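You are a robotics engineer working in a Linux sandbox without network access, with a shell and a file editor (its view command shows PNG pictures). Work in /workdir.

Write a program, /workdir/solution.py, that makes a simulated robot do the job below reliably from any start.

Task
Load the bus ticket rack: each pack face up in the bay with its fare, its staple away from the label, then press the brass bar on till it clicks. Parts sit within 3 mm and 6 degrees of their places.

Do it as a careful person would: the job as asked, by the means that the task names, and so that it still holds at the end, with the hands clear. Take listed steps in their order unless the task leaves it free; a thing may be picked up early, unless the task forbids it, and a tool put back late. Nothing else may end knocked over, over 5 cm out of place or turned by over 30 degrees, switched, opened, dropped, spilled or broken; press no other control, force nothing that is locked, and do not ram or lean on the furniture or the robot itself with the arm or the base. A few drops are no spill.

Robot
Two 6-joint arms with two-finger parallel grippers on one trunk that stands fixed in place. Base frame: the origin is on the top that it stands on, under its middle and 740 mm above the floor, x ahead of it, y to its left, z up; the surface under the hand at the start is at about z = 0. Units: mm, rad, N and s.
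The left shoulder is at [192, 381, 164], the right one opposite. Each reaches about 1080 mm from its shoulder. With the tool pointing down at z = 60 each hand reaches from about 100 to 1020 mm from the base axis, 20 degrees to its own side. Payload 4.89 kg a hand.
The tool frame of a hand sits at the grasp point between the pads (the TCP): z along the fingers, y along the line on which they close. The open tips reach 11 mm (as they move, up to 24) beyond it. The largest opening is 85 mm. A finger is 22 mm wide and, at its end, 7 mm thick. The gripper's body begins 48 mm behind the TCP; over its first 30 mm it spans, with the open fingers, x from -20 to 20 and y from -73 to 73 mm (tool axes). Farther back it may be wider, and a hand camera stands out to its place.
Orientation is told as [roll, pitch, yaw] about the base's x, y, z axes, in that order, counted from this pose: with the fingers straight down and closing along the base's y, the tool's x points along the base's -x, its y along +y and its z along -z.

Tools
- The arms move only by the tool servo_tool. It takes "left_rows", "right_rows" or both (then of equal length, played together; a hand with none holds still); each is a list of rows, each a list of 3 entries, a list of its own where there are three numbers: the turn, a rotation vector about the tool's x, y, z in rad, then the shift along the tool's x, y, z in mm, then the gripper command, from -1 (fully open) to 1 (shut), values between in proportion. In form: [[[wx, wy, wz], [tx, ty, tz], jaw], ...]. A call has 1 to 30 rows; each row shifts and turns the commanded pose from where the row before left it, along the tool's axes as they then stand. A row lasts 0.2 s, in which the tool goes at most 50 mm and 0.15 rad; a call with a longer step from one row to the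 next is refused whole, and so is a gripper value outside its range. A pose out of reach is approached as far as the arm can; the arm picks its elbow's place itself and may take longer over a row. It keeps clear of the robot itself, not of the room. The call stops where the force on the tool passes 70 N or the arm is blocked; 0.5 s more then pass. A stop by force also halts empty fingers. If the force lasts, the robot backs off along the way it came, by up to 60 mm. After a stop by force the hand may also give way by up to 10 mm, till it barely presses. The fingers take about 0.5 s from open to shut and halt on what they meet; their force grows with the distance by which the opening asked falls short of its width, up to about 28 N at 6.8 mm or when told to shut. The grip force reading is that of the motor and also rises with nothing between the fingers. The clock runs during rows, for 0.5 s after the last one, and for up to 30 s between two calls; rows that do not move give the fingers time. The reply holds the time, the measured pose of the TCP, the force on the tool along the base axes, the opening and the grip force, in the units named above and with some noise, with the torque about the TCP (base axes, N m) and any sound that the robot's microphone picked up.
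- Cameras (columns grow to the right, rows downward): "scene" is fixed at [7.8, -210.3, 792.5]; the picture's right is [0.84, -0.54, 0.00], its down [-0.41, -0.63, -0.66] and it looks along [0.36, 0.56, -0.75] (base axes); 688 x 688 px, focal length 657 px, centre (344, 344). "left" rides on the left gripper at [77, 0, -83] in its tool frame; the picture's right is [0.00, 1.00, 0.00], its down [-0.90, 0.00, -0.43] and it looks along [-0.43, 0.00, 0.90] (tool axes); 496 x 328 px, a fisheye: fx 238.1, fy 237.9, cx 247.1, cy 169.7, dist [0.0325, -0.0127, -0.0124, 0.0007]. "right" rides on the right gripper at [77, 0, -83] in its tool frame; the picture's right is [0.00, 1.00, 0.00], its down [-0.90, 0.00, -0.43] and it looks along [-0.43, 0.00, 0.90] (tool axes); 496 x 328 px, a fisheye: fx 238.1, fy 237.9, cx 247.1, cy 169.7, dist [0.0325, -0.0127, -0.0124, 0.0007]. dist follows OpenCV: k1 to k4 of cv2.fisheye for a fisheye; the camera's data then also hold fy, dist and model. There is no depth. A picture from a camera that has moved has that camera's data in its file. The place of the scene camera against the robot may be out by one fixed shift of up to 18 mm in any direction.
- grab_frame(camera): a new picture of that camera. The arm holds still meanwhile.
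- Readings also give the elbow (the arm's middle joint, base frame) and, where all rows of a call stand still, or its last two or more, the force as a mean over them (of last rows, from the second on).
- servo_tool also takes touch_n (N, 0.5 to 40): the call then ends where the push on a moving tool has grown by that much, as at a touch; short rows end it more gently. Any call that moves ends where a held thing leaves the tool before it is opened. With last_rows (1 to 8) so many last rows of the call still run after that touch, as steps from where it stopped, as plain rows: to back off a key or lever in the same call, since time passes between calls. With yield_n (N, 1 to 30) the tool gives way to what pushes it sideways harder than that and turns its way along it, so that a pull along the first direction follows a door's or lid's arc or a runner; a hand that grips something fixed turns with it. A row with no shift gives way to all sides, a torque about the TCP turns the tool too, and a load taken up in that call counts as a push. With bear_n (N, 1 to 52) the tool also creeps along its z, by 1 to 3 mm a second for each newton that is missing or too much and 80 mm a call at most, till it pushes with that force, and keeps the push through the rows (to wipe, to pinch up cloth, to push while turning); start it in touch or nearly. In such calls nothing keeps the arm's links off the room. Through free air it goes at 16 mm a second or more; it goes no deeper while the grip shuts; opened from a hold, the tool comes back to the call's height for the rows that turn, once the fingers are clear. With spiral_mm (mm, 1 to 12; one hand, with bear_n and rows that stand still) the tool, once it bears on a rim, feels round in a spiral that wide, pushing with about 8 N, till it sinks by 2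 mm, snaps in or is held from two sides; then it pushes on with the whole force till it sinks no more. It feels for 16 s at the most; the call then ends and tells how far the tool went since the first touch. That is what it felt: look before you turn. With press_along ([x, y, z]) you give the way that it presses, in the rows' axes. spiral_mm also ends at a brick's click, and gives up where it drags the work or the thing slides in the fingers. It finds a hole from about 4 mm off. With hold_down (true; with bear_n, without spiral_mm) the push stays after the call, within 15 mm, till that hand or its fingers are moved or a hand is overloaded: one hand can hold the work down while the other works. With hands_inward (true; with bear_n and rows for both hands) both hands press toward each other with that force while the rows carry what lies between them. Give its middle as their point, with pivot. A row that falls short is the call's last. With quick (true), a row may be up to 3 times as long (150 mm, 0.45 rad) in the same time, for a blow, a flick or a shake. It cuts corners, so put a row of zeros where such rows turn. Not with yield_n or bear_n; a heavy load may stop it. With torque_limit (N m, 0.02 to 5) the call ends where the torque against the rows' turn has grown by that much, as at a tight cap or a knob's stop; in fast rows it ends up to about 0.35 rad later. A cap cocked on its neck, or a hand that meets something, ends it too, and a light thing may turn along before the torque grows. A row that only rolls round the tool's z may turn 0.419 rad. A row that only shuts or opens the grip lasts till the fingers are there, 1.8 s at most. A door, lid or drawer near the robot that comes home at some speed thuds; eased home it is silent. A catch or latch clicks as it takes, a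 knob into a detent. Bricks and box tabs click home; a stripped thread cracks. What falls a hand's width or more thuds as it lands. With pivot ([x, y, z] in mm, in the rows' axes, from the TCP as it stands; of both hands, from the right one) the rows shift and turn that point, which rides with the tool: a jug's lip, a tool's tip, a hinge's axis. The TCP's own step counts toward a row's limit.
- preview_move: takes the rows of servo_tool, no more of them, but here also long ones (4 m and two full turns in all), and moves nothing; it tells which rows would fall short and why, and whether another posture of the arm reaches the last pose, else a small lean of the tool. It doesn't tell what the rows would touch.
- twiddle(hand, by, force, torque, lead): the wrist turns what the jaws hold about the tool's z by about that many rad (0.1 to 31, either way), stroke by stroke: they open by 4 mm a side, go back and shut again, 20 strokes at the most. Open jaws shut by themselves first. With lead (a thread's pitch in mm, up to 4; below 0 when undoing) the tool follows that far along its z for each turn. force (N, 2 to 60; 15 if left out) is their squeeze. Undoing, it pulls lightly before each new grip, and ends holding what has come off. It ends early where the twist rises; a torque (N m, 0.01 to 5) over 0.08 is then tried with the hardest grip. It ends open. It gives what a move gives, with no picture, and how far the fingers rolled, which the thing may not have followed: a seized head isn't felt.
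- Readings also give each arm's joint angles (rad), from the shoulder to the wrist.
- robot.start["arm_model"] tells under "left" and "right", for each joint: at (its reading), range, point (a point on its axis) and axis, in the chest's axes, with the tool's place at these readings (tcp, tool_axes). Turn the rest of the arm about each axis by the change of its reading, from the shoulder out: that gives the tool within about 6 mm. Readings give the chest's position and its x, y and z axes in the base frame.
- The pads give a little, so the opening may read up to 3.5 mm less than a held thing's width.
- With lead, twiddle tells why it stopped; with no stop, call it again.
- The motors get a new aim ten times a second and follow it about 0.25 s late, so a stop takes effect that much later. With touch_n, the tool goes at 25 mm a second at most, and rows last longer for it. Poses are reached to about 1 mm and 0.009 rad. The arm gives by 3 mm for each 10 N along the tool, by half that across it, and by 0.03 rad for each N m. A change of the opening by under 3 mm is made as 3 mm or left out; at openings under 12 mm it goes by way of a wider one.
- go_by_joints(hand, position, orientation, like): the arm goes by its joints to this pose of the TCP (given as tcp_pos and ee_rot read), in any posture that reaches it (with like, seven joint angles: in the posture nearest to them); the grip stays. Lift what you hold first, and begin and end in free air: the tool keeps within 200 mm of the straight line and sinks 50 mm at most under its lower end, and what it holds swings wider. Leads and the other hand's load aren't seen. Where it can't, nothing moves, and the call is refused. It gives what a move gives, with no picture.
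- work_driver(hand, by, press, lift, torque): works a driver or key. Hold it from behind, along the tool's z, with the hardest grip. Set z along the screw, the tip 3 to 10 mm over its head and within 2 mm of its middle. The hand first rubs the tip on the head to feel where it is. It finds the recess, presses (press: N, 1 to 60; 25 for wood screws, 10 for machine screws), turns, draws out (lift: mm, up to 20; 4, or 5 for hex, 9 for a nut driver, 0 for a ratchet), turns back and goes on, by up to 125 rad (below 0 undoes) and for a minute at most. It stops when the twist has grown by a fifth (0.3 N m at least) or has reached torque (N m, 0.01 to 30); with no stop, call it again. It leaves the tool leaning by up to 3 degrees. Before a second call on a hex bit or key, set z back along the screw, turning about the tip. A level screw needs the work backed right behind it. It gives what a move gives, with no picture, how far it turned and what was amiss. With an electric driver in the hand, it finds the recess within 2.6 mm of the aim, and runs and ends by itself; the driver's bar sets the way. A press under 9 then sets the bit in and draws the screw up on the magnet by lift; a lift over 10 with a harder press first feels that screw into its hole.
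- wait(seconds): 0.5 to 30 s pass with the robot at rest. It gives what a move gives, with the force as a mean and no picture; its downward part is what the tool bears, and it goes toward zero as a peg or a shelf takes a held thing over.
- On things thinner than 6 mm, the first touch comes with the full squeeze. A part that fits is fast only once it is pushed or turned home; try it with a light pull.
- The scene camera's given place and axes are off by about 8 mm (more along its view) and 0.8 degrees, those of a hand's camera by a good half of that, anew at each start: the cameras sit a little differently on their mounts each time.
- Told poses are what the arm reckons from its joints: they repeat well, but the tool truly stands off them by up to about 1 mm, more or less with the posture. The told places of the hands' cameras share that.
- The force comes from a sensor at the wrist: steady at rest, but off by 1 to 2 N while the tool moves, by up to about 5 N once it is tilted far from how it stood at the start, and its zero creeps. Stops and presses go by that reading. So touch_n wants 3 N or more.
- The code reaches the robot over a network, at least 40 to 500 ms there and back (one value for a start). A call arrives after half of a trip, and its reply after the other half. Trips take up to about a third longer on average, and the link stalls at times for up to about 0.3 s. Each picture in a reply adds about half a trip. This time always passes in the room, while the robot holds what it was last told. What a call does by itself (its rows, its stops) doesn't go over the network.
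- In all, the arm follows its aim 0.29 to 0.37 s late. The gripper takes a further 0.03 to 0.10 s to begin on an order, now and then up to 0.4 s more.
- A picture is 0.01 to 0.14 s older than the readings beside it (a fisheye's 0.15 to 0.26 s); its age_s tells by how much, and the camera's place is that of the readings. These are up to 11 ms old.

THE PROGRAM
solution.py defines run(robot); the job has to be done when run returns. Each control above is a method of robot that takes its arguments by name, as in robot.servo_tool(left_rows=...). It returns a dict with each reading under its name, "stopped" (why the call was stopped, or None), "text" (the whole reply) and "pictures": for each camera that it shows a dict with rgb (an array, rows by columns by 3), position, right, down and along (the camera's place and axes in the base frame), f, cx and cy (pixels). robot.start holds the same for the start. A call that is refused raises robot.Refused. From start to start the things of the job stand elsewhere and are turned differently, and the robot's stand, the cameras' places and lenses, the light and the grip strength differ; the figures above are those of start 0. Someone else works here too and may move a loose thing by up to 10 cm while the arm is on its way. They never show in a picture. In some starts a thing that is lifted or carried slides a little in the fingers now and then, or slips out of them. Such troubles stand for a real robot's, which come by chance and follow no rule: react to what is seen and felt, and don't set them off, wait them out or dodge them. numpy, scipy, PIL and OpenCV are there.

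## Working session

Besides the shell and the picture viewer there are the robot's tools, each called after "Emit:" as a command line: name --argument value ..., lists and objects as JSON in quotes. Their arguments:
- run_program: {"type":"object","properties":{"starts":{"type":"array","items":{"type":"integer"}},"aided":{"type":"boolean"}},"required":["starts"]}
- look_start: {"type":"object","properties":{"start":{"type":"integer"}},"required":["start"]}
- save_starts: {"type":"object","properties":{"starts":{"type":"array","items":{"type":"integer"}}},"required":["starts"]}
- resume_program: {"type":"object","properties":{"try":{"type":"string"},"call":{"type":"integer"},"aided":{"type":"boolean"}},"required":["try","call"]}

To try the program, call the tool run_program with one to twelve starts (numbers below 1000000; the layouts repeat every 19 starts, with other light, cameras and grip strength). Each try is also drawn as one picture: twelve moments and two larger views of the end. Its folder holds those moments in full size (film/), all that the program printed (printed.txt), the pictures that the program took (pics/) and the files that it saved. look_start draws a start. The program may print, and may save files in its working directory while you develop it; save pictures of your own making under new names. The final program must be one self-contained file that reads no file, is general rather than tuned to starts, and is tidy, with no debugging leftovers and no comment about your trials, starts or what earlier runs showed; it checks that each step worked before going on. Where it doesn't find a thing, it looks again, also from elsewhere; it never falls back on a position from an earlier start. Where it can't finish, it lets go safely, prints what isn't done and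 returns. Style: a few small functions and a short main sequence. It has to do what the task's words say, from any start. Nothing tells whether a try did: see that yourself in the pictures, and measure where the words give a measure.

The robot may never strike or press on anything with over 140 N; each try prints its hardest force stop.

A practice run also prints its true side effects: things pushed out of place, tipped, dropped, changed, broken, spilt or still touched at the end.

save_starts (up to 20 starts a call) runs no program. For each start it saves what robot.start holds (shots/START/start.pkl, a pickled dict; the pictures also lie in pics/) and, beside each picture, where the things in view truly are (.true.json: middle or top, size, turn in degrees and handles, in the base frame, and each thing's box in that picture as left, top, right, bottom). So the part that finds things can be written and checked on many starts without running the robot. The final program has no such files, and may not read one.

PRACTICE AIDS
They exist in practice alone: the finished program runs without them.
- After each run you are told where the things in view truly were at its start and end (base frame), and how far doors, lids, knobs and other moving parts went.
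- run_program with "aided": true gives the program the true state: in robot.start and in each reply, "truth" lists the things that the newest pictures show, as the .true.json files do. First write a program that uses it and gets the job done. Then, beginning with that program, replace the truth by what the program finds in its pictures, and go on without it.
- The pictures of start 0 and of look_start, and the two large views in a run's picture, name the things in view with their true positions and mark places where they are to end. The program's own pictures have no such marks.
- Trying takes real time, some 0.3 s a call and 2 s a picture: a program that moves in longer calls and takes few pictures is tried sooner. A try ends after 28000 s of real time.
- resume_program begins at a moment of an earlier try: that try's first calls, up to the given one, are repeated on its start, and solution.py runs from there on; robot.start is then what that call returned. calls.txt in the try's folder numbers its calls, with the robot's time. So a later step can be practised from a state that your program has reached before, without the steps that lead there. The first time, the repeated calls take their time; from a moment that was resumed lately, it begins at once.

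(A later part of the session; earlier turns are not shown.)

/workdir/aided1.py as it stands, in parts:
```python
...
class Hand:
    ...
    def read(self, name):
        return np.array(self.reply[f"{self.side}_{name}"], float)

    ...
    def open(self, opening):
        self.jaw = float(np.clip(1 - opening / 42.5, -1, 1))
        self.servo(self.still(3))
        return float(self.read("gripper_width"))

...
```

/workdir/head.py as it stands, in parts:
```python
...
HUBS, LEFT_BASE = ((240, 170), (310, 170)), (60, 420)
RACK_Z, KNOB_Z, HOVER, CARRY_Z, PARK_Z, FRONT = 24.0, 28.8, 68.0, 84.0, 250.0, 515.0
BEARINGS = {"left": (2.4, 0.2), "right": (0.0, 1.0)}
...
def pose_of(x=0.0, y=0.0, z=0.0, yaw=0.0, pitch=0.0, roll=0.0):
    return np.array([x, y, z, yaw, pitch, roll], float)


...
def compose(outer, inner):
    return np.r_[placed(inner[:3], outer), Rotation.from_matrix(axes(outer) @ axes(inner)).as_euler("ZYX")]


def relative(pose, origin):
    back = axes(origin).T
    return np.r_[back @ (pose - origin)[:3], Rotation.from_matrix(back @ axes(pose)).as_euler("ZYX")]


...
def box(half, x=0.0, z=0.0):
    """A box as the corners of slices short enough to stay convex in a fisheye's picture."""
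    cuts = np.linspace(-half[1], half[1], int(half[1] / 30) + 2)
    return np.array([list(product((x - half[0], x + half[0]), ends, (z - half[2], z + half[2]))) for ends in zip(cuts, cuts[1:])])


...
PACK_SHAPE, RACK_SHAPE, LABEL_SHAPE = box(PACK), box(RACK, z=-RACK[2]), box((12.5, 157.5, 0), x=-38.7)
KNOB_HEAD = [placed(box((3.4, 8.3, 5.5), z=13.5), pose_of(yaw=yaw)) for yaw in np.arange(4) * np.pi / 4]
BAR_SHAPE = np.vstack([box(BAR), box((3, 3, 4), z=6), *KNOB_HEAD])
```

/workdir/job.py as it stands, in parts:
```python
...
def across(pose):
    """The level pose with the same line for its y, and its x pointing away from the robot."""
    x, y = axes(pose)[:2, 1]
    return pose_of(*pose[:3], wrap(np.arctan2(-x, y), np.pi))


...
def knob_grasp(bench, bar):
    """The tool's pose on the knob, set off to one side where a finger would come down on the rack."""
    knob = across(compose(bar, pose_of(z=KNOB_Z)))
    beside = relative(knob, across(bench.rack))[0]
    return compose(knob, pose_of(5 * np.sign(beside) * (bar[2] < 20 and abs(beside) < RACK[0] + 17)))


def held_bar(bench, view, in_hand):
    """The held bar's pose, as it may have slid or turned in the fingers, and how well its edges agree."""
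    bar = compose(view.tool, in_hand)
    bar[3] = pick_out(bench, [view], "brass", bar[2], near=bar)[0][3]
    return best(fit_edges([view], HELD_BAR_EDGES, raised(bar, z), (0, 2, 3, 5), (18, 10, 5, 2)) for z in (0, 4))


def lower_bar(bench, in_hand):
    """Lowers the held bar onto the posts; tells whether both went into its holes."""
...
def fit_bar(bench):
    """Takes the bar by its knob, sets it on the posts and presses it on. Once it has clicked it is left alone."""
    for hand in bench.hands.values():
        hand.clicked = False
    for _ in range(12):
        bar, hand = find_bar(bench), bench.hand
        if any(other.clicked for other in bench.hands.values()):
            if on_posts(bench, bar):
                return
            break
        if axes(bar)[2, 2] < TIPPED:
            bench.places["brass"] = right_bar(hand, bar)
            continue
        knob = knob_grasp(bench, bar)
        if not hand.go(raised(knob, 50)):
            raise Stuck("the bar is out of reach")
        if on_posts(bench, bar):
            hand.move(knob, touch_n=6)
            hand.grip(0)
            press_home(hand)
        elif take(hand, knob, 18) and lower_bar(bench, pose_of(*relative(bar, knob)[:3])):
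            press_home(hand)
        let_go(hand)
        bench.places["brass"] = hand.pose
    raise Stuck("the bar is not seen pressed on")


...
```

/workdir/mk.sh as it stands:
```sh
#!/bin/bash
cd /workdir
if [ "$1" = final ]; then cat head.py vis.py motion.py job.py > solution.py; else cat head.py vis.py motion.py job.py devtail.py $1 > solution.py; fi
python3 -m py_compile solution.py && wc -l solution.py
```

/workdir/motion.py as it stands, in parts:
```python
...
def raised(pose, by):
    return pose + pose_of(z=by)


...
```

Emit:
run_program --starts '[173,163,113,161,133,57]' --aided true

```text
start 173: the program ran to its end; ended at 761 s after 407 calls; force stops 0; side effects: none; picture: runs/024_start173/film.png
truly, at the start (base frame, mm): ticket rack middle [378.0, 248.0, 23.0], turned -90.0 degrees; cream ticket pack middle [198.0, 410.0, 7.0], turned -88.0 degrees; yellow ticket pack middle [248.0, 336.0, 7.0], turned -72.0 degrees; purple ticket pack middle [248.0, 248.0, 7.0], turned -14.0 degrees; orange ticket pack middle [353.0, 526.0, 7.0], turned 4.0 degrees; green ticket pack middle [263.0, 147.0, 7.0], turned -60.0 degrees; blue ticket pack middle [174.0, 181.0, 7.0], turned 171.0 degrees; keeper bar middle [480.0, 299.0, 11.0], turned -93.0 degrees; leaflet middle [622.0, 161.0, 133.0], turned -88.0 degrees; letter r block middle [325.0, -112.0, 12.0], turned -101.0 degrees; letter k block middle [455.0, -175.0, 12.0], turned -95.0 degrees; letter j block middle [390.0, -175.0, 12.0], turned -93.0 degrees; letter u block middle [260.0, -112.0, 12.0], turned -83.0 degrees; letter l block middle [325.0, -175.0, 12.0], turned -96.0 degrees; letter u block middle [260.0, -175.0, 12.0], turned -101.0 degrees
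truly, at the end (base frame, mm): ticket rack middle [378.0, 248.0, 23.0], turned -90.0 degrees; cream ticket pack middle [385.0, 373.0, 27.0], turned -90.0 degrees; yellow ticket pack middle [386.0, 324.0, 27.0], turned -89.0 degrees; purple ticket pack middle [386.0, 274.0, 27.0], turned -90.0 degrees; orange ticket pack middle [387.0, 223.0, 27.0], turned -90.0 degrees; green ticket pack middle [387.0, 174.0, 27.0], turned -90.0 degrees; blue ticket pack middle [387.0, 123.0, 27.0], turned -90.0 degrees; keeper bar middle [400.0, 248.0, 46.0], turned -90.0 degrees; leaflet middle [622.0, 161.0, 133.0], turned -88.0 degrees; leaflet middle [639.0, -330.0, 133.0], turned -90.0 degrees; type chase middle [375.0, -330.0, 8.0], turned -90.0 degrees; letter k block middle [455.0, -175.0, 12.0], turned -95.0 degrees; letter j block middle [390.0, -175.0, 12.0], turned -93.0 degrees; letter l block middle [325.0, -175.0, 12.0], turned -96.0 degrees; letter u block middle [260.0, -175.0, 12.0], turned -101.0 degrees; letter r block middle [325.0, -112.0, 12.0], turned -101.0 degrees
Done

start 163: the program ran to its end; ended at 783 s after 399 calls; force stops 0; side effects: none; picture: runs/024_start163/film.png
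truly, at the start (base frame, mm): ticket rack middle [367.0, 162.0, 23.0], turned 91.0 degrees; cream ticket pack middle [173.0, 158.0, 7.0], turned -170.0 degrees; yellow ticket pack middle [255.0, 297.0, 7.0], turned 99.0 degrees; purple ticket pack middle [133.0, 248.0, 7.0], turned -168.0 degrees; orange ticket pack middle [183.0, 370.0, 7.0], turned -49.0 degrees; green ticket pack middle [247.0, 155.0, 7.0], turned 21.0 degrees; blue ticket pack middle [283.0, -82.0, 7.0], turned -7.0 degrees; keeper bar middle [481.0, 104.0, 11.0], turned 93.0 degrees; leaflet middle [629.0, 184.0, 133.0], turned -93.0 degrees; letter r block middle [325.0, -162.0, 12.0], turned -101.0 degrees; letter u block middle [260.0, -162.0, 12.0], turned -83.0 degrees; letter j block middle [390.0, -225.0, 12.0], turned -93.0 degrees; letter l block middle [325.0, -225.0, 12.0], turned -96.0 degrees; letter k block middle [455.0, -225.0, 12.0], turned -95.0 degrees; letter u block middle [260.0, -225.0, 12.0], turned -101.0 degrees
truly, at the end (base frame, mm): ticket rack middle [367.0, 163.0, 23.0], turned 91.0 degrees; cream ticket pack middle [363.0, 38.0, 27.0], turned 91.0 degrees; yellow ticket pack middle [361.0, 87.0, 27.0], turned 91.0 degrees; purple ticket pack middle [360.0, 137.0, 27.0], turned 91.0 degrees; orange ticket pack middle [359.0, 188.0, 27.0], turned 91.0 degrees; green ticket pack middle [358.0, 237.0, 27.0], turned 91.0 degrees; blue ticket pack middle [357.0, 287.0, 27.0], turned 91.0 degrees; keeper bar middle [346.0, 162.0, 46.0], turned 91.0 degrees; leaflet middle [629.0, 184.0, 133.0], turned -93.0 degrees; letter r block middle [325.0, -162.0, 12.0], turned -101.0 degrees; letter u block middle [260.0, -162.0, 12.0], turned -83.0 degrees; letter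 j block middle [390.0, -225.0, 12.0], turned -93.0 degrees; letter k block middle [455.0, -225.0, 12.0], turned -95.0 degrees; letter l block middle [325.0, -225.0, 12.0], turned -96.0 degrees; letter u block middle [260.0, -225.0, 12.0], turned -101.0 degrees
Done

start 113: the program ran to its end; ended at 643 s after 416 calls; force stops 0; side effects: none; picture: runs/024_start113/film.png
truly, at the start (base frame, mm): ticket rack middle [391.0, 241.0, 23.0], turned -93.0 degrees; cream ticket pack middle [167.0, 207.0, 7.0], turned 43.0 degrees; yellow ticket pack middle [273.0, 553.0, 7.0], turned -160.0 degrees; purple ticket pack middle [432.0, 14.0, 7.0], turned -79.0 degrees; orange ticket pack middle [272.0, 345.0, 7.0], turned -129.0 degrees; green ticket pack middle [210.0, 92.0, 7.0], turned -7.0 degrees; blue ticket pack middle [314.0, -54.0, 7.0], turned -116.0 degrees; keeper bar middle [480.0, 230.0, 11.0], turned -88.0 degrees; letter k block middle [455.0, -175.0, 12.0], turned -95.0 degrees; letter r block middle [325.0, -112.0, 12.0], turned -101.0 degrees; letter j block middle [390.0, -175.0, 12.0], turned -93.0 degrees; leaflet middle [619.0, 312.0, 133.0], turned -93.0 degrees; letter l block middle [325.0, -175.0, 12.0], turned -96.0 degrees; letter u block middle [260.0, -112.0, 12.0], turned -83.0 degrees; letter u block middle [260.0, -175.0, 12.0], turned -101.0 degrees; leaflet middle [639.0, -330.0, 133.0], turned -90.0 degrees
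truly, at the end (base frame, mm): ticket rack middle [391.0, 240.0, 23.0], turned -93.0 degrees; cream ticket pack middle [404.0, 364.0, 27.0], turned -93.0 degrees; yellow ticket pack middle [402.0, 315.0, 27.0], turned -93.0 degrees; purple ticket pack middle [400.0, 265.0, 27.0], turned -93.0 degrees; orange ticket pack middle [397.0, 216.0, 27.0], turned -93.0 degrees; green ticket pack middle [395.0, 166.0, 27.0], turned -93.0 degrees; blue ticket pack middle [393.0, 116.0, 27.0], turned -93.0 degrees; keeper bar middle [412.0, 239.0, 46.0], turned -93.0 degrees; leaflet middle [619.0, 312.0, 133.0], turned -93.0 degrees; leaflet middle [639.0, -330.0, 133.0], turned -90.0 degrees; type chase middle [375.0, -330.0, 8.0], turned -90.0 degrees; letter k block middle [455.0, -175.0, 12.0], turned -95.0 degrees; letter j block middle [390.0, -175.0, 12.0], turned -93.0 degrees; letter l block middle [325.0, -175.0, 12.0], turned -96.0 degrees; letter u block middle [260.0, -175.0, 12.0], turned -101.0 degrees; letter r block middle [325.0, -112.0, 12.0], turned -101.0 degrees
Done

start 161: the program ran to its end; ended at 593 s after 360 calls; force stops 0; side effects: none; picture: runs/024_start161/film.png
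truly, at the start (base frame, mm): ticket rack middle [384.0, 257.0, 23.0], turned -88.0 degrees; cream ticket pack middle [295.0, 14.0, 7.0], turned -169.0 degrees; yellow ticket pack middle [139.0, 262.0, 7.0], turned -78.0 degrees; purple ticket pack middle [259.0, 162.0, 7.0], turned -81.0 degrees; orange ticket pack middle [344.0, 538.0, 7.0], turned -128.0 degrees; green ticket pack middle [160.0, 2.0, 7.0], turned 127.0 degrees; blue ticket pack middle [233.0, 278.0, 7.0], turned -45.0 degrees; keeper bar middle [488.0, 183.0, 11.0], turned -94.0 degrees; leaflet middle [641.0, 235.0, 133.0], turned -91.0 degrees; letter r block middle [325.0, -112.0, 12.0], turned -101.0 degrees; letter k block middle [455.0, -175.0, 12.0], turned -95.0 degrees; letter j block middle [390.0, -175.0, 12.0], turned -93.0 degrees; letter u block middle [260.0, -112.0, 12.0], turned -83.0 degrees; letter l block middle [325.0, -175.0, 12.0], turned -96.0 degrees; letter u block middle [260.0, -175.0, 12.0], turned -101.0 degrees
truly, at the end (base frame, mm): ticket rack middle [384.0, 258.0, 23.0], turned -88.0 degrees; cream ticket pack middle [387.0, 383.0, 27.0], turned -88.0 degrees; yellow ticket pack middle [388.0, 332.0, 27.0], turned -88.0 degrees; purple ticket pack middle [390.0, 283.0, 27.0], turned -88.0 degrees; orange ticket pack middle [393.0, 233.0, 27.0], turned -88.0 degrees; green ticket pack middle [395.0, 183.0, 27.0], turned -88.0 degrees; blue ticket pack middle [397.0, 133.0, 27.0], turned -88.0 degrees; keeper bar middle [406.0, 258.0, 46.0], turned -88.0 degrees; leaflet middle [641.0, 235.0, 133.0], turned -91.0 degrees; leaflet middle [639.0, -330.0, 133.0], turned -90.0 degrees; type chase middle [375.0, -330.0, 8.0], turned -90.0 degrees; letter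 k block middle [455.0, -175.0, 12.0], turned -95.0 degrees; letter j block middle [390.0, -175.0, 12.0], turned -93.0 degrees; letter l block middle [325.0, -175.0, 12.0], turned -96.0 degrees; letter u block middle [260.0, -175.0, 12.0], turned -101.0 degrees; letter r block middle [325.0, -112.0, 12.0], turned -101.0 degrees
Done

start 133: the program ran to its end; ended at 921 s after 501 calls; force stops 0; side effects: none; picture: runs/024_start133/film.png
truly, at the start (base frame, mm): ticket rack middle [373.0, 225.0, 23.0], turned -87.0 degrees; cream ticket pack middle [213.0, 200.0, 7.0], turned 85.0 degrees; yellow ticket pack middle [365.0, 474.0, 7.0], turned -10.0 degrees; purple ticket pack middle [225.0, 112.0, 7.0], turned -42.0 degrees; orange ticket pack middle [259.0, 343.0, 7.0], turned -92.0 degrees; green ticket pack middle [96.0, 313.0, 7.0], turned -102.0 degrees; blue ticket pack middle [234.0, 285.0, 7.0], turned -106.0 degrees; keeper bar middle [468.0, 239.0, 11.0], turned -89.0 degrees; leaflet middle [618.0, 213.0, 133.0], turned -93.0 degrees; letter r block middle [325.0, -112.0, 12.0], turned -101.0 degrees; letter k block middle [455.0, -175.0, 12.0], turned -95.0 degrees; letter j block middle [390.0, -175.0, 12.0], turned -93.0 degrees; letter u block middle [260.0, -112.0, 12.0], turned -83.0 degrees; letter l block middle [325.0, -175.0, 12.0], turned -96.0 degrees; letter u block middle [260.0, -175.0, 12.0], turned -101.0 degrees
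truly, at the end (base frame, mm): ticket rack middle [373.0, 224.0, 23.0], turned -87.0 degrees; cream ticket pack middle [374.0, 350.0, 27.0], turned -87.0 degrees; yellow ticket pack middle [377.0, 300.0, 27.0], turned -87.0 degrees; purple ticket pack middle [379.0, 250.0, 27.0], turned -87.0 degrees; orange ticket pack middle [382.0, 200.0, 27.0], turned -87.0 degrees; green ticket pack middle [385.0, 150.0, 27.0], turned -87.0 degrees; blue ticket pack middle [387.0, 100.0, 27.0], turned -87.0 degrees; keeper bar middle [394.0, 225.0, 46.0], turned -87.0 degrees; leaflet middle [618.0, 213.0, 133.0], turned -93.0 degrees; leaflet middle [639.0, -330.0, 133.0], turned -90.0 degrees; type chase middle [375.0, -330.0, 8.0], turned -90.0 degrees; letter k block middle [455.0, -175.0, 12.0], turned -95.0 degrees; letter j block middle [390.0, -175.0, 12.0], turned -93.0 degrees; letter l block middle [325.0, -175.0, 12.0], turned -96.0 degrees; letter r block middle [325.0, -112.0, 12.0], turned -101.0 degrees; letter u block middle [260.0, -175.0, 12.0], turned -101.0 degrees
Done

start 57: the program ran to its end; ended at 648 s after 483 calls; force stops 0; side effects: none; picture: runs/024_start57/film.png
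truly, at the start (base frame, mm): ticket rack middle [373.0, 225.0, 23.0], turned -87.0 degrees; cream ticket pack middle [213.0, 200.0, 7.0], turned 85.0 degrees; yellow ticket pack middle [366.0, 474.0, 7.0], turned -10.0 degrees; purple ticket pack middle [225.0, 112.0, 7.0], turned -42.0 degrees; orange ticket pack middle [260.0, 342.0, 7.0], turned -92.0 degrees; green ticket pack middle [96.0, 313.0, 7.0], turned -102.0 degrees; blue ticket pack middle [234.0, 285.0, 7.0], turned -106.0 degrees; keeper bar middle [468.0, 239.0, 11.0], turned -89.0 degrees; leaflet middle [618.0, 213.0, 133.0], turned -93.0 degrees; letter r block middle [325.0, -112.0, 12.0], turned -101.0 degrees; letter k block middle [455.0, -175.0, 12.0], turned -95.0 degrees; letter j block middle [390.0, -175.0, 12.0], turned -93.0 degrees; letter l block middle [325.0, -175.0, 12.0], turned -96.0 degrees; letter u block middle [260.0, -112.0, 12.0], turned -83.0 degrees; letter u block middle [260.0, -175.0, 12.0], turned -101.0 degrees; leaflet middle [639.0, -330.0, 133.0], turned -90.0 degrees
truly, at the end (base frame, mm): ticket rack middle [373.0, 225.0, 23.0], turned -87.0 degrees; cream ticket pack middle [374.0, 350.0, 27.0], turned -87.0 degrees; yellow ticket pack middle [376.0, 300.0, 27.0], turned -87.0 degrees; purple ticket pack middle [380.0, 251.0, 27.0], turned -87.0 degrees; orange ticket pack middle [382.0, 201.0, 27.0], turned -87.0 degrees; green ticket pack middle [384.0, 151.0, 27.0], turned -87.0 degrees; blue ticket pack middle [386.0, 101.0, 27.0], turned -87.0 degrees; keeper bar middle [394.0, 226.0, 46.0], turned -87.0 degrees; leaflet middle [618.0, 213.0, 133.0], turned -93.0 degrees; leaflet middle [639.0, -330.0, 133.0], turned -90.0 degrees; type chase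 middle [375.0, -330.0, 8.0], turned -90.0 degrees; letter k block middle [455.0, -175.0, 12.0], turned -95.0 degrees; letter j block middle [390.0, -175.0, 12.0], turned -93.0 degrees; letter l block middle [325.0, -175.0, 12.0], turned -96.0 degrees; letter r block middle [325.0, -112.0, 12.0], turned -101.0 degrees; letter u block middle [260.0, -175.0, 12.0], turned -101.0 degrees
Done
```

```bash
cd /workdir && for f in runs/024*/trace.txt; do echo "== $f"; awk '/check_bays/{f=1} f' $f | grep -E " K |SKEW|bear_n|touch_n': 4|lower_bar|tumbled_bar|stopped|False|held_bar|find_bar" | sed -E "s/servo \{'([a-z_]+)': ([0-9]+)\} \(([-0-9.]+) ([-0-9.]+) ([-0-9.]+)[^)]*\) (\[[^]]*\]) [0-9.]+(.*)/\1\2 z=\5\7/; s/^[0-9]+ +//; s/held_bar -> \[\([^)]*\),/hb /; s/ touch$//; s/find_bar -> .*//" | tr '\n' ';' | sed 's/;K /\nK /g' | cut -c1-420; echo; done
```

```text
== runs/024_start113/trace.txt

K 0 left on_posts False (68.2 -7.6 -35.4 4.2);hb 0.89];touch_n4 z=74.4;bear_n10 z=66.4 ;lower_bar -> True;touch_n4 z=70.7;bear_n8 z=70.5 ;SKEW 1 0.017460284288805937 (415.7 240.2 70.5 -1.0 0.3 0.0);tumbled_bar -> (416.7 239.1 42.9 -1.5 4.5 -1.3);
K 1 left on_posts False (4.3 -0.4 5.4 1.2);hb 0.89];touch_n4 z=71.3;bear_n10 z=67.2 ;lower_bar -> True;
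K 2 left on_posts True (0.6 -0.1 0.2 0.1);hb 0.91];touch_n4 z=66.7;lower_bar -> True;touch_n4 z=76.2;bear_n8 z=71.6 ;SKEW -1 0.012634648815731604 (411.4 239.6 71.6 -1.7);tumbled_bar -> (411.1 239.1 43.0 -2.0 -4.3 1.9);
K 3 left on_posts False (-1.2 -0.3 5.5 0.7);hb 0.87];touch_n4 z=77.6;bear_n10 z=77.4 ;bear_n10 z=77.3 ;hb 0.89];touch_n4 z=76.7;bear_n10 z=75.2 ;bear_n10 z=75.1 ;hb 0.89];touch_n4 z=75.6;bear_n10 z=75.0 ;bear_n10 z=70.2 ;hb 0.87];touch_n4 z=77.1;bear_n10 z=76.9 ;bear_n10 z=76.9 ;hb 0.82];touch_n4 z=75.3;bear_n10 z=66.9 ;lower_bar -> True;
K 4 left on_posts True (0.2 -0.0 0.3 0.1);servo {} (412.6 238.3 83.9 -2.5 -0.1 -0.1) [-0.2, -0.5, 0.3] 0.0 stopped in row 3 (left hand): the held thing left the tool; the commanded pose is now the ;lower_bar -> False;;bear_n32 z=63.4  heard: snap;;

== runs/024_start133/trace.txt

K 0 left on_posts False (74.7 8.8 -35.1 -2.1);hb 0.92];touch_n4 z=67.0;lower_bar -> True;touch_n4 z=73.7;bear_n8 z=71.2 ;SKEW -1 -0.015173346502370458 (397.9 225.8 71.2 2.5 0.1 0.0);tumbled_bar -> (397.9 225.3 44.3 3.1 20.9 2.1);
K 1 left on_posts False (2.9 -0.6 6.8 -0.7);hb 0.95];touch_n4 z=75.9;bear_n10 z=68.2 ;lower_bar -> True;
K 2 left on_posts True (0.4 -0.5 0.4 0.1);hb 0.91];touch_n4 z=66.8;lower_bar -> True;touch_n4 z=73.2;bear_n8 z=71.0 ;SKEW -1 0.017366452679686808 (393.1 225.4 71.0 3.9 -0.1 0.0);tumbled_bar -> (393.0 224.7 44.4 4.9 19.0 2.3);
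K 3 left on_posts False (-2.1 -0.6 6.9 1.1);hb 0.91];touch_n4 z=75.9;bear_n10 z=67.5 ;lower_bar -> True;
K 4 left on_posts True (-0.3 -0.5 1.2 -0.1);hb 0.90];touch_n4 z=68.0;lower_bar -> True;touch_n4 z=72.3;bear_n8 z=71.8 ;SKEW -1 0.010531459394557813 (393.9 225.1 71.8 4.0 0.2 0.0);tumbled_bar -> (393.5 224.2 44.7 4.5 19.1 2.2);;hb 0.86];touch_n4 z=75.5;bear_n10 z=67.4 ;lower_bar -> True;bear_n32 z=63.8  heard: snap;;

== runs/024_start161/trace.txt

K 0 left on_posts False (79.0 -78.3 -35.0 -5.8);lower_bar -> False;
K 1 left on_posts False (74.0 -129.0 -34.9 -5.7);hb 0.88];touch_n4 z=67.0;lower_bar -> True;
K 2 left on_posts True (0.3 0.1 0.5 -0.0);hb 0.86];touch_n4 z=67.2;lower_bar -> True;touch_n4 z=72.8;bear_n8 z=71.2 ;SKEW -1 -0.01591706081977791 (409.0 258.2 71.2 1.1 0.2 0.0);tumbled_bar -> (409.0 259.2 42.5 1.3 -1.9 2.0);
K 3 left on_posts False (3.3 0.4 5.0 -0.8);hb 0.93];touch_n4 z=67.5;lower_bar -> True;
K 4 left on_posts True (0.3 -0.6 0.4 -0.0);hb 0.89];touch_n4 z=67.0;lower_bar -> True;touch_n4 z=77.0;bear_n8 z=71.6 ;SKEW 1 -0.019604943148228048 (402.8 258.5 71.6 0.7 0.2 0.0);tumbled_bar -> (402.5 258.3 43.5 1.4 -12.8 -1.4);;hb 0.50];touch_n4 z=77.1;bear_n10 z=71.2 ;bear_n10 z=67.1 ;lower_bar -> True;bear_n32 z=63.6  heard: snap;;

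== runs/024_start163/trace.txt

K 0 right on_posts False (134.8 -61.6 -36.0 1.7);hb 0.85];touch_n4 z=66.2 ;lower_bar -> True;touch_n4 z=70.4;bear_n8 z=70.3 ;SKEW 1 -0.014793375223310163 (343.3 162.1 70.3 0.6 -0.1 0.0);tumbled_bar -> (343.4 161.9 43.1 0.0 13.6 -1.7);
K 1 right on_posts False (-2.7 0.0 5.6 -0.9);hb 0.81];touch_n4 z=75.9;bear_n10 z=67.4 ;lower_bar -> True;
K 2 right on_posts True (-0.1 -0.1 -0.2 -0.1);hb 0.82];touch_n4 z=66.3;lower_bar -> True;touch_n4 z=71.1;bear_n8 z=70.3 ;SKEW -1 0.018866517933537413 (343.1 161.7 70.3 2.4 -0.1 0.0);tumbled_bar -> (343.3 163.1 43.2 2.4 8.3 2.0);
K 3 right on_posts False (-2.6 1.0 5.7 0.8);hb 0.81];touch_n4 z=67.7 ;lower_bar -> True;
K 4 right on_posts True (-0.7 -0.7 0.6 0.2);hb 0.90];touch_n4 z=67.3;lower_bar -> True;touch_n4 z=71.3;bear_n8 z=71.2 ;SKEW 1 -0.013075379108844973 (343.5 162.1 71.2 0.6 -0.1 0.0);tumbled_bar -> (343.9 162.0 44.1 0.1 14.7 -1.7);;hb 0.71];touch_n4 z=67.7 ;lower_bar -> True;bear_n32 z=63.5  heard: snap;;

== runs/024_start173/trace.txt

K 0 left on_posts False (80.8 49.6 -35.1 -3.2);hb 0.93];touch_n4 z=67.9;lower_bar -> True;touch_n4 z=72.2;bear_n8 z=71.8 ;SKEW -1 -0.01937756421240326 (403.3 247.7 71.8 -0.5 -0.2 0.0);tumbled_bar -> (403.5 248.1 42.9 -0.3 6.5 2.0);
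K 1 left on_posts False (3.5 -0.3 5.4 -1.0);hb 0.91];touch_n4 z=67.6;lower_bar -> True;
K 2 left on_posts True (0.1 -0.3 1.0 0.0);hb 0.89];touch_n4 z=67.8;lower_bar -> True;touch_n4 z=72.4;bear_n8 z=71.9 ;SKEW 1 -0.012862692262056913 (398.0 247.9 71.9 -0.1);tumbled_bar -> (398.4 248.1 43.2 -0.4 11.2 -1.7);
K 3 left on_posts False (-1.3 0.0 5.7 -0.6);hb 0.85];touch_n4 z=75.8;bear_n10 z=67.5 ;lower_bar -> True;
K 4 left on_posts True (0.4 0.1 0.6 0.1);hb 0.92];touch_n4 z=67.3;lower_bar -> True;touch_n4 z=71.4;bear_n8 z=71.2 ;SKEW 1 0.019338670188784476 (403.6 248.2 71.2 1.6 0.1 0.0);tumbled_bar -> (404.1 248.2 42.3 1.5 -0.1 -1.3);;hb 0.91];touch_n4 z=75.5;bear_n10 z=67.6 ;lower_bar -> True;bear_n32 z=64.1  heard: snap;;

== runs/024_start57/trace.txt

K 0 left on_posts False (74.9 8.4 -36.1 -2.0);hb 0.67];touch_n4 z=66.5;lower_bar -> True;touch_n4 z=75.2;bear_n8 z=70.9 ;SKEW 1 0.0099207694474103 (397.6 226.3 70.9 3.3 -0.1 0.0);tumbled_bar -> (398.1 226.0 41.7 3.8 -7.3 -1.5);
K 1 left on_posts False (3.4 -1.1 4.2 0.6);hb 0.65];touch_n4 z=71.9;bear_n10 z=66.5 ;lower_bar -> True;
K 2 left on_posts True (-0.1 -0.2 -0.3 -0.1);hb 0.68];touch_n4 z=65.9;lower_bar -> True;touch_n4 z=74.8;bear_n8 z=71.0 ;SKEW 1 0.010480644345073457 (396.9 226.2 71.0 3.6 0.1 0.0);tumbled_bar -> (398.1 226.7 42.3 3.7 -4.0 -1.6);
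K 3 left on_posts False (3.0 -0.6 4.8 0.6);hb 0.70];touch_n4 z=75.5;bear_n10 z=68.8 ;lower_bar -> True;
K 4 left on_posts True (0.0 -0.2 -0.1 -0.0);hb 0.73];touch_n4 z=66.6;lower_bar -> True;touch_n4 z=71.4;bear_n8 z=70.3 ;SKEW -1 -0.016177544332230395 (398.0 226.5 70.3 2.2 0.1 0.0);tumbled_bar -> (398.5 227.2 41.8 2.0 -6.6 2.0);;hb 0.64];touch_n4 z=66.1;lower_bar -> True;bear_n32 z=63.7  heard: snap;;
```

```bash
cd /workdir && awk '/ K 2 /{f=1} / K 4 /{f=0} f' runs/024_start113/trace.txt | grep -v "search\|no route" | cut -c1-130
```

```text
441 K 2 left on_posts True (0.6 -0.1 0.2 0.1)
453  servo {'touch_n': 6} (413.6 239.6 66.7 -2.7) [0.4, -0.3, 0.7] 35.5 
456 take -> True
457  look 49 (412.3 239.4 94.6 -2.7)
457   fit_edges -> [(411.4 239.4 65.9 -2.7 0.0 -0.2),0.91]
457   fit_edges -> [(411.4 239.4 65.9 -2.7 0.0 -0.1),0.91]
457  held_bar -> [(411.4 239.4 65.9 -2.7 0.0 -0.2),0.91]
457   fit_edges -> [(390.5 240.5 24.0 -2.6),0.75]
457  check_rack -> True
462  servo {'touch_n': 6} (413.5 239.5 81.4 -2.7) [0.1, 0.0, -1.4] 18.0 
466  servo {'touch_n': 4} (413.5 239.7 66.7 -2.7) [0.3, 0.2, -0.4] 18.0 touch
466 lower_bar -> True
470 servo {'touch_n': 4} (411.2 239.5 76.2 -1.7) [0.1, -0.5, -1.3] 18.0 touch
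472 servo {'bear_n': 8} (411.4 239.6 71.6 -1.7 0.0 0.4) [0.0, -0.8, 0.2] 18.0 
472 SKEW -1 0.012634648815731604 (411.4 239.6 71.6 -1.7)
478  look 50 (408.6 149.6 101.7 -1.7 0.0 -0.3)
481  look 51 (414.0 329.3 101.7 -1.7 0.0 -0.3)
483  look 52 (451.2 238.1 166.7 -1.7 0.0 -0.3)
483  fit_edges -> [(410.6 239.3 42.2 -1.8 0.0 1.9),0.65]
483  fit_edges -> [(410.6 239.2 42.2 -1.8 0.0 1.9),0.66]
483  fit_edges -> [(410.6 239.4 42.3 -1.8 0.0 1.9),0.65]
483   fit_edges -> [(390.6 240.3 24.0 -2.6),0.76]
483  check_rack -> True
498  look 53 (371.9 241.6 116.4 178.2 -0.3 0.1)
498  tumbled_bar -> (411.1 239.1 43.0 -2.0 -4.3 1.9)
498 find_bar -> (411.1 239.1 43.0 -2.0 -4.3 1.9)
498 K 3 left on_posts False (-1.2 -0.3 5.5 0.7)
512  servo {'touch_n': 6} (408.9 238.2 72.1 -2.0 0.0 0.1) [-0.1, -0.2, 0.8] 35.5 
515 take -> True
516  look 54 (412.4 239.1 94.9 -2.5 0.0 -0.2)
516   fit_edges -> [(413.6 239.9 65.7 0.1 0.0 -0.3),0.87]
516   fit_edges -> [(413.6 239.9 65.7 0.1 0.0 -0.3),0.86]
516  held_bar -> [(413.6 239.9 65.7 0.1 0.0 -0.3),0.87]
516   fit_edges -> [(390.8 239.9 24.0 -2.7),0.79]
516  check_rack -> True
520  servo {'touch_n': 6} (411.3 238.4 82.1 -5.5 0.1 -0.2) [0.3, -0.3, -0.9] 18.0 
522  servo {'touch_n': 4} (411.8 237.7 77.6 -5.5 0.1 -0.2) [0.2, -0.7, -1.4] 18.0 touch
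524  servo {'bear_n': 10} (412.0 237.7 77.4 -5.5 0.1 -0.2) [-2.4, -0.4, 6.6] 18.0 
525  servo {'bear_n': 10} (412.2 237.7 77.3 -5.5 0.1 -0.2) [-2.6, -0.4, 8.5] 18.0 
529  look 55 (412.0 239.1 94.2 -2.6 0.2 -0.2)
529   fit_edges -> [(412.6 239.9 65.1 0.1 0.2 -0.3),0.89]
529   fit_edges -> [(412.6 239.9 65.1 0.1 0.2 -0.3),0.89]
529  held_bar -> [(412.6 239.9 65.1 0.1 0.2 -0.3),0.89]
529   fit_edges -> [(390.6 239.8 24.0 -2.7),0.83]
529  check_rack -> True
533  servo {'touch_n': 6} (411.0 238.5 81.7 -5.2 0.2 -0.2) [0.0, -0.3, -1.3] 18.0 
536  servo {'touch_n': 4} (411.6 238.3 76.7 -5.2 0.2 -0.1) [0.0, 0.2, -1.3] 18.0 touch
537  servo {'bear_n': 10} (411.8 238.8 75.2 -5.3 0.0 0.1) [-1.2, 3.9, 7.5] 18.0 
538  servo {'bear_n': 10} (411.8 238.8 75.1 -5.3 0.0 0.1) [-1.4, 4.5, 7.5] 18.0 
542  look 56 (411.8 239.1 93.9 -2.8)
542   fit_edges -> [(412.6 240.0 64.9 -0.2 0.0 -0.5),0.89]
542   fit_edges -> [(412.6 240.0 64.9 -0.2 0.0 -0.5),0.89]
542  held_bar -> [(412.6 240.0 64.9 -0.2 0.0 -0.5),0.89]
542   fit_edges -> [(390.5 239.8 24.0 -2.7),0.95]
542  check_rack -> True
546  servo {'touch_n': 6} (412.1 237.7 81.9 -5.4) [0.0, -0.4, -1.1] 18.0 
549  servo {'touch_n': 4} (412.3 238.7 75.6 -5.4) [0.5, 0.0, -1.1] 18.0 touch
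550  servo {'bear_n': 10} (412.3 238.8 75.0 -5.5 0.1 0.2) [-3.2, 5.2, 8.6] 18.0 
552  servo {'bear_n': 10} (412.1 238.9 70.2 -5.4 0.0 0.2) [-2.3, 4.9, 2.8] 18.0 
556  look 57 (411.6 238.7 94.6 -2.9)
556   fit_edges -> [(412.6 239.6 65.8 -0.3 0.0 -0.5),0.87]
556   fit_edges -> [(412.6 239.6 65.7 -0.3 0.0 -0.5),0.87]
556  held_bar -> [(412.6 239.6 65.8 -0.3 0.0 -0.5),0.87]
556   fit_edges -> [(390.7 239.6 24.0 -2.7),0.75]
556  check_rack -> True
560  servo {'touch_n': 6} (410.3 237.2 81.8 -5.2) [0.0, -0.3, -1.4] 18.0 
562  servo {'touch_n': 4} (410.1 237.4 77.1 -5.2) [0.3, -0.2, -1.3] 18.0 touch
564  servo {'bear_n': 10} (410.3 237.4 76.9 -5.1) [-2.8, 0.0, 8.8] 18.0 
565  servo {'bear_n': 10} (410.3 237.4 76.9 -5.2) [-1.7, 0.4, 6.0] 18.0 
569  look 58 (412.7 239.0 94.7 -2.8 0.1 -0.1)
569   fit_edges -> [(413.7 239.8 65.7 -0.1 0.1 -0.3),0.82]
569   fit_edges -> [(413.7 239.8 65.8 -0.1 0.1 -0.3),0.82]
569  held_bar -> [(413.7 239.8 65.7 -0.1 0.1 -0.3),0.82]
569   fit_edges -> [(390.8 239.7 24.0 -2.8),0.89]
569  check_rack -> True
573  servo {'touch_n': 6} (411.7 238.8 81.8 -5.8 0.0 -0.1) [0.4, -0.6, -1.6] 18.0 
576  servo {'touch_n': 4} (411.9 238.9 75.3 -5.8 0.1 -0.1) [-0.2, -0.5, -1.5] 18.0 touch
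577  servo {'bear_n': 10} (411.8 239.3 66.9 -5.6) [-1.3, 0.4, 4.6] 18.0 
577 lower_bar -> True
584  look 59 (403.5 148.8 100.3 -5.6)
586  look 60 (420.3 328.9 101.1 -5.6)
588  look 61 (451.4 234.7 166.6 -5.6)
588  fit_edges -> [(412.8 238.5 37.8 -2.6 0.0 -0.1),0.69]
588  fit_edges -> [(412.8 238.6 37.8 -2.6 0.0 -0.1),0.69]
588  fit_edges -> [(412.8 238.6 37.8 -2.6 0.0 -0.1),0.69]
588   fit_edges -> [(390.9 239.6 24.0 -2.7),0.73]
588  check_rack -> True
588 find_bar -> (412.8 238.6 37.8 -2.6 0.0 -0.1)
```

```bash
cd /workdir && python3 - <<'E'
s=open('job.py').read()
s=s.replace('''    """The held bar's pose, as it may have slid or turned in the fingers, and how well its edges agree."""
    bar = compose(view.tool, in_hand)
''','''    """The held bar's pose, as it may have slid or turned between the jaws that centre it, and how well its edges agree."""
    bar = compose(view.tool, pose_of(in_hand[0], 0, in_hand[2]))
''')
s=s.replace("lower_bar(bench, pose_of(*relative(bar, knob)[:3]))","lower_bar(bench, relative(bar, knob))")
s=s.replace("    knob = across(compose(bar, pose_of(z=KNOB_Z)))\n","    knob = raised(across(compose(bar, pose_of(z=KNOB_HEAD_Z))), KNOB_Z - KNOB_HEAD_Z)\n")
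open('job.py','w').write(s)
s=open('head.py').read()
s=s.replace("RACK_Z, KNOB_Z, HOVER, CARRY_Z, PARK_Z, FRONT = 24.0, 28.8, 68.0, 84.0, 250.0, 515.0","RACK_Z, KNOB_HEAD_Z, KNOB_Z, HOVER, CARRY_Z, PARK_Z, FRONT = 24.0, 13.5, 28.8, 68.0, 84.0, 250.0, 515.0")
s=s.replace("box((3.4, 8.3, 5.5), z=13.5)","box((3.4, 8.3, 5.5), z=KNOB_HEAD_Z)")
open('head.py','w').write(s)
E
sed -i 's/lower_bar(bench, pose_of(\*relative(bar, knob)\[:3\]))/lower_bar(bench, relative(bar, knob))/' x_bar2.py; cat odd2.sh; ./mk.sh x_bar.py
```

```text
for r in runs/$1*; do echo "== $r"; grep -E "TRUE|DROP|RECOV|STUCK|tumbled_pack|draw_out|set_aside|take -> False|Trace|Error|check_rack -> False|find_bar|right_bar|lower_bar|press_home|left the tool" $r/trace.txt | grep -v "move failed" | sed -E 's/ +/ /g; s/stopped in row.*left the tool.*/DROPPED/' | cut -c1-${2:-120}; done
1044 solution.py
```

Emit:
run_program --starts '[57,163,68,71,160,175]' --aided true

```text
start 57: the program ran to its end; ended at 779 s after 555 calls; force stops 0; side effects: none; picture: runs/025_start57/film.png
truly, at the start (base frame, mm): ticket rack middle [373.0, 225.0, 23.0], turned -87.0 degrees; cream ticket pack middle [213.0, 200.0, 7.0], turned 85.0 degrees; yellow ticket pack middle [366.0, 474.0, 7.0], turned -10.0 degrees; purple ticket pack middle [225.0, 112.0, 7.0], turned -42.0 degrees; orange ticket pack middle [260.0, 342.0, 7.0], turned -92.0 degrees; green ticket pack middle [96.0, 313.0, 7.0], turned -102.0 degrees; blue ticket pack middle [234.0, 285.0, 7.0], turned -106.0 degrees; keeper bar middle [468.0, 239.0, 11.0], turned -89.0 degrees; leaflet middle [618.0, 213.0, 133.0], turned -93.0 degrees; letter r block middle [325.0, -112.0, 12.0], turned -101.0 degrees; letter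 k block middle [455.0, -175.0, 12.0], turned -95.0 degrees; letter j block middle [390.0, -175.0, 12.0], turned -93.0 degrees; letter l block middle [325.0, -175.0, 12.0], turned -96.0 degrees; letter u block middle [260.0, -112.0, 12.0], turned -83.0 degrees; letter u block middle [260.0, -175.0, 12.0], turned -101.0 degrees; leaflet middle [639.0, -330.0, 133.0], turned -90.0 degrees
truly, at the end (base frame, mm): ticket rack middle [373.0, 225.0, 23.0], turned -87.0 degrees; cream ticket pack middle [373.0, 350.0, 27.0], turned -87.0 degrees; yellow ticket pack middle [377.0, 300.0, 27.0], turned -87.0 degrees; purple ticket pack middle [378.0, 250.0, 27.0], turned -87.0 degrees; orange ticket pack middle [381.0, 200.0, 27.0], turned -87.0 degrees; green ticket pack middle [384.0, 151.0, 27.0], turned -87.0 degrees; blue ticket pack middle [386.0, 101.0, 27.0], turned -87.0 degrees; keeper bar middle [394.0, 226.0, 46.0], turned 93.0 degrees; leaflet middle [618.0, 213.0, 133.0], turned -93.0 degrees; letter r block middle [325.0, -112.0, 12.0], turned -101.0 degrees; letter u block middle [260.0, -112.0, 12.0], turned -83.0 degrees; letter k block middle [455.0, -175.0, 12.0], turned -95.0 degrees; letter j block middle [390.0, -175.0, 12.0], turned -93.0 degrees; letter l block middle [325.0, -175.0, 12.0], turned -96.0 degrees
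Done

start 163: the program ran to its end; ended at 861 s after 448 calls; force stops 0; side effects: none; picture: runs/025_start163/film.png
truly, at the start (base frame, mm): ticket rack middle [367.0, 162.0, 23.0], turned 91.0 degrees; cream ticket pack middle [173.0, 158.0, 7.0], turned -170.0 degrees; yellow ticket pack middle [255.0, 297.0, 7.0], turned 99.0 degrees; purple ticket pack middle [133.0, 248.0, 7.0], turned -168.0 degrees; orange ticket pack middle [183.0, 370.0, 7.0], turned -49.0 degrees; green ticket pack middle [247.0, 155.0, 7.0], turned 21.0 degrees; blue ticket pack middle [283.0, -82.0, 7.0], turned -7.0 degrees; keeper bar middle [481.0, 104.0, 11.0], turned 93.0 degrees; leaflet middle [629.0, 184.0, 133.0], turned -93.0 degrees; letter r block middle [325.0, -162.0, 12.0], turned -101.0 degrees; letter u block middle [260.0, -162.0, 12.0], turned -83.0 degrees; letter j block middle [390.0, -225.0, 12.0], turned -93.0 degrees; letter l block middle [325.0, -225.0, 12.0], turned -96.0 degrees; letter k block middle [455.0, -225.0, 12.0], turned -95.0 degrees; letter u block middle [260.0, -225.0, 12.0], turned -101.0 degrees
truly, at the end (base frame, mm): ticket rack middle [367.0, 163.0, 23.0], turned 91.0 degrees; cream ticket pack middle [363.0, 37.0, 27.0], turned 91.0 degrees; yellow ticket pack middle [361.0, 87.0, 27.0], turned 91.0 degrees; purple ticket pack middle [360.0, 137.0, 27.0], turned 92.0 degrees; orange ticket pack middle [360.0, 187.0, 27.0], turned 91.0 degrees; green ticket pack middle [358.0, 237.0, 27.0], turned 91.0 degrees; blue ticket pack middle [357.0, 287.0, 27.0], turned 92.0 degrees; keeper bar middle [346.0, 162.0, 46.0], turned -89.0 degrees; leaflet middle [629.0, 184.0, 133.0], turned -93.0 degrees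; letter r block middle [325.0, -162.0, 12.0], turned -101.0 degrees; letter u block middle [260.0, -162.0, 12.0], turned -83.0 degrees; letter j block middle [390.0, -225.0, 12.0], turned -93.0 degrees; letter l block middle [325.0, -225.0, 12.0], turned -96.0 degrees; letter k block middle [455.0, -225.0, 12.0], turned -95.0 degrees; letter u block middle [260.0, -225.0, 12.0], turned -101.0 degrees
Done

start 68: the program ran to its end; ended at 729 s after 455 calls; force stops 0; side effects: none; picture: runs/025_start68/film.png
truly, at the start (base frame, mm): ticket rack middle [367.0, 162.0, 23.0], turned 91.0 degrees; cream ticket pack middle [173.0, 158.0, 7.0], turned -170.0 degrees; yellow ticket pack middle [256.0, 297.0, 7.0], turned 99.0 degrees; purple ticket pack middle [133.0, 248.0, 7.0], turned -168.0 degrees; orange ticket pack middle [183.0, 370.0, 7.0], turned -49.0 degrees; green ticket pack middle [247.0, 155.0, 7.0], turned 21.0 degrees; blue ticket pack middle [283.0, -82.0, 7.0], turned -7.0 degrees; keeper bar middle [481.0, 103.0, 11.0], turned 93.0 degrees; leaflet middle [629.0, 184.0, 133.0], turned -93.0 degrees; letter r block middle [325.0, -162.0, 12.0], turned -101.0 degrees; letter k block middle [455.0, -225.0, 12.0], turned -95.0 degrees; letter j block middle [390.0, -225.0, 12.0], turned -93.0 degrees; letter u block middle [260.0, -162.0, 12.0], turned -83.0 degrees; letter l block middle [325.0, -225.0, 12.0], turned -96.0 degrees; letter u block middle [260.0, -225.0, 12.0], turned -101.0 degrees
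truly, at the end (base frame, mm): ticket rack middle [367.0, 162.0, 23.0], turned 91.0 degrees; cream ticket pack middle [363.0, 37.0, 27.0], turned 91.0 degrees; yellow ticket pack middle [361.0, 87.0, 27.0], turned 91.0 degrees; purple ticket pack middle [360.0, 137.0, 27.0], turned 91.0 degrees; orange ticket pack middle [359.0, 187.0, 27.0], turned 91.0 degrees; green ticket pack middle [358.0, 237.0, 27.0], turned 92.0 degrees; blue ticket pack middle [357.0, 288.0, 27.0], turned 91.0 degrees; keeper bar middle [346.0, 162.0, 46.0], turned 91.0 degrees; leaflet middle [629.0, 184.0, 133.0], turned -93.0 degrees; letter r block middle [325.0, -162.0, 12.0], turned -101.0 degrees; letter u block middle [260.0, -162.0, 12.0], turned -83.0 degrees; letter j block middle [390.0, -225.0, 12.0], turned -93.0 degrees; letter l block middle [325.0, -225.0, 12.0], turned -96.0 degrees; letter k block middle [455.0, -225.0, 12.0], turned -95.0 degrees; letter u block middle [260.0, -225.0, 12.0], turned -101.0 degrees
Done

start 71: the program ran to its end; ended at 930 s after 495 calls; force stops 0; side effects: none; picture: runs/025_start71/film.png
truly, at the start (base frame, mm): ticket rack middle [377.0, 230.0, 23.0], turned -90.0 degrees; cream ticket pack middle [186.0, 240.0, 7.0], turned -178.0 degrees; yellow ticket pack middle [299.0, 518.0, 7.0], turned -148.0 degrees; purple ticket pack middle [393.0, -42.0, 7.0], turned 20.0 degrees; orange ticket pack middle [250.0, 395.0, 7.0], turned -37.0 degrees; green ticket pack middle [271.0, 87.0, 7.0], turned 104.0 degrees; blue ticket pack middle [158.0, 21.0, 7.0], turned 54.0 degrees; keeper bar middle [485.0, 285.0, 11.0], turned -94.0 degrees; leaflet middle [626.0, 131.0, 133.0], turned -89.0 degrees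; letter k block middle [455.0, -175.0, 12.0], turned -95.0 degrees; letter r block middle [325.0, -112.0, 12.0], turned -101.0 degrees; letter j block middle [390.0, -175.0, 12.0], turned -93.0 degrees; letter l block middle [325.0, -175.0, 12.0], turned -96.0 degrees; letter u block middle [260.0, -112.0, 12.0], turned -83.0 degrees; letter u block middle [260.0, -175.0, 12.0], turned -101.0 degrees; leaflet middle [639.0, -330.0, 133.0], turned -90.0 degrees
truly, at the end (base frame, mm): ticket rack middle [378.0, 230.0, 23.0], turned -90.0 degrees; cream ticket pack middle [385.0, 355.0, 27.0], turned -90.0 degrees; yellow ticket pack middle [385.0, 305.0, 27.0], turned -90.0 degrees; purple ticket pack middle [385.0, 256.0, 27.0], turned -90.0 degrees; orange ticket pack middle [385.0, 205.0, 27.0], turned -90.0 degrees; green ticket pack middle [385.0, 155.0, 27.0], turned -90.0 degrees; blue ticket pack middle [385.0, 105.0, 27.0], turned -90.0 degrees; keeper bar middle [399.0, 230.0, 46.0], turned 90.0 degrees; leaflet middle [626.0, 131.0, 133.0], turned -89.0 degrees; letter r block middle [325.0, -112.0, 12.0], turned -101.0 degrees; letter u block middle [260.0, -112.0, 12.0], turned -83.0 degrees; letter k block middle [455.0, -175.0, 12.0], turned -95.0 degrees; letter j block middle [390.0, -175.0, 12.0], turned -93.0 degrees; letter l block middle [325.0, -175.0, 12.0], turned -96.0 degrees
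Done

start 160: the program ran to its end; ended at 785 s after 448 calls; force stops 0; side effects: none; picture: runs/025_start160/film.png
truly, at the start (base frame, mm): ticket rack middle [388.0, 232.0, 23.0], turned -93.0 degrees; cream ticket pack middle [249.0, 441.0, 7.0], turned -73.0 degrees; yellow ticket pack middle [293.0, 314.0, 7.0], turned 174.0 degrees; purple ticket pack middle [461.0, -26.0, 7.0], turned -49.0 degrees; orange ticket pack middle [270.0, 19.0, 7.0], turned -46.0 degrees; green ticket pack middle [199.0, 357.0, 7.0], turned -136.0 degrees; blue ticket pack middle [278.0, 140.0, 7.0], turned -166.0 degrees; keeper bar middle [482.0, 276.0, 11.0], turned -90.0 degrees; leaflet middle [625.0, 261.0, 133.0], turned -93.0 degrees; letter r block middle [325.0, -112.0, 12.0], turned -101.0 degrees; letter k block middle [455.0, -175.0, 12.0], turned -95.0 degrees; letter j block middle [390.0, -175.0, 12.0], turned -93.0 degrees; letter l block middle [325.0, -175.0, 12.0], turned -96.0 degrees; letter u block middle [260.0, -112.0, 12.0], turned -83.0 degrees; letter u block middle [260.0, -175.0, 12.0], turned -101.0 degrees; leaflet middle [639.0, -330.0, 133.0], turned -90.0 degrees
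truly, at the end (base frame, mm): ticket rack middle [388.0, 232.0, 23.0], turned -93.0 degrees; cream ticket pack middle [402.0, 356.0, 27.0], turned -93.0 degrees; yellow ticket pack middle [399.0, 307.0, 27.0], turned -93.0 degrees; purple ticket pack middle [396.0, 257.0, 27.0], turned -93.0 degrees; orange ticket pack middle [395.0, 206.0, 27.0], turned -93.0 degrees; green ticket pack middle [392.0, 157.0, 27.0], turned -93.0 degrees; blue ticket pack middle [389.0, 107.0, 27.0], turned -93.0 degrees; keeper bar middle [409.0, 231.0, 46.0], turned 87.0 degrees; leaflet middle [625.0, 261.0, 133.0], turned -93.0 degrees; letter r block middle [325.0, -112.0, 12.0], turned -101.0 degrees; letter u block middle [260.0, -112.0, 12.0], turned -83.0 degrees; letter k block middle [455.0, -175.0, 12.0], turned -95.0 degrees; letter j block middle [390.0, -175.0, 12.0], turned -93.0 degrees
Done

start 175: the program ran to its end; ended at 738 s after 432 calls; force stops 0; side effects: none; picture: runs/025_start175/film.png
truly, at the start (base frame, mm): ticket rack middle [379.0, 189.0, 23.0], turned -86.0 degrees; cream ticket pack middle [289.0, 518.0, 7.0], turned -64.0 degrees; yellow ticket pack middle [250.0, 255.0, 7.0], turned 179.0 degrees; purple ticket pack middle [269.0, 1.0, 7.0], turned 9.0 degrees; orange ticket pack middle [195.0, 353.0, 7.0], turned 100.0 degrees; green ticket pack middle [256.0, 141.0, 7.0], turned -59.0 degrees; blue ticket pack middle [147.0, 280.0, 7.0], turned 113.0 degrees; keeper bar middle [514.0, 290.0, 11.0], turned -91.0 degrees; letter r block middle [325.0, -112.0, 12.0], turned -101.0 degrees; letter u block middle [260.0, -112.0, 12.0], turned -83.0 degrees; leaflet middle [643.0, 213.0, 133.0], turned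 -91.0 degrees; letter j block middle [390.0, -175.0, 12.0], turned -93.0 degrees; letter l block middle [325.0, -175.0, 12.0], turned -96.0 degrees; letter k block middle [455.0, -175.0, 12.0], turned -95.0 degrees; letter u block middle [260.0, -175.0, 12.0], turned -101.0 degrees
truly, at the end (base frame, mm): ticket rack middle [379.0, 189.0, 23.0], turned -86.0 degrees; cream ticket pack middle [378.0, 315.0, 27.0], turned -86.0 degrees; yellow ticket pack middle [382.0, 265.0, 27.0], turned -86.0 degrees; purple ticket pack middle [385.0, 215.0, 27.0], turned -86.0 degrees; orange ticket pack middle [389.0, 164.0, 27.0], turned -87.0 degrees; green ticket pack middle [392.0, 115.0, 27.0], turned -86.0 degrees; blue ticket pack middle [396.0, 65.0, 27.0], turned -86.0 degrees; keeper bar middle [401.0, 190.0, 46.0], turned -86.0 degrees; leaflet middle [643.0, 213.0, 133.0], turned -91.0 degrees; letter r block middle [325.0, -112.0, 12.0], turned -101.0 degrees; letter u block middle [260.0, -112.0, 12.0], turned -83.0 degrees; letter k block middle [455.0, -175.0, 12.0], turned -95.0 degrees; letter j block middle [390.0, -175.0, 12.0], turned -93.0 degrees; letter l block middle [325.0, -175.0, 12.0], turned -96.0 degrees; letter u block middle [260.0, -175.0, 12.0], turned -101.0 degrees
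Done
```

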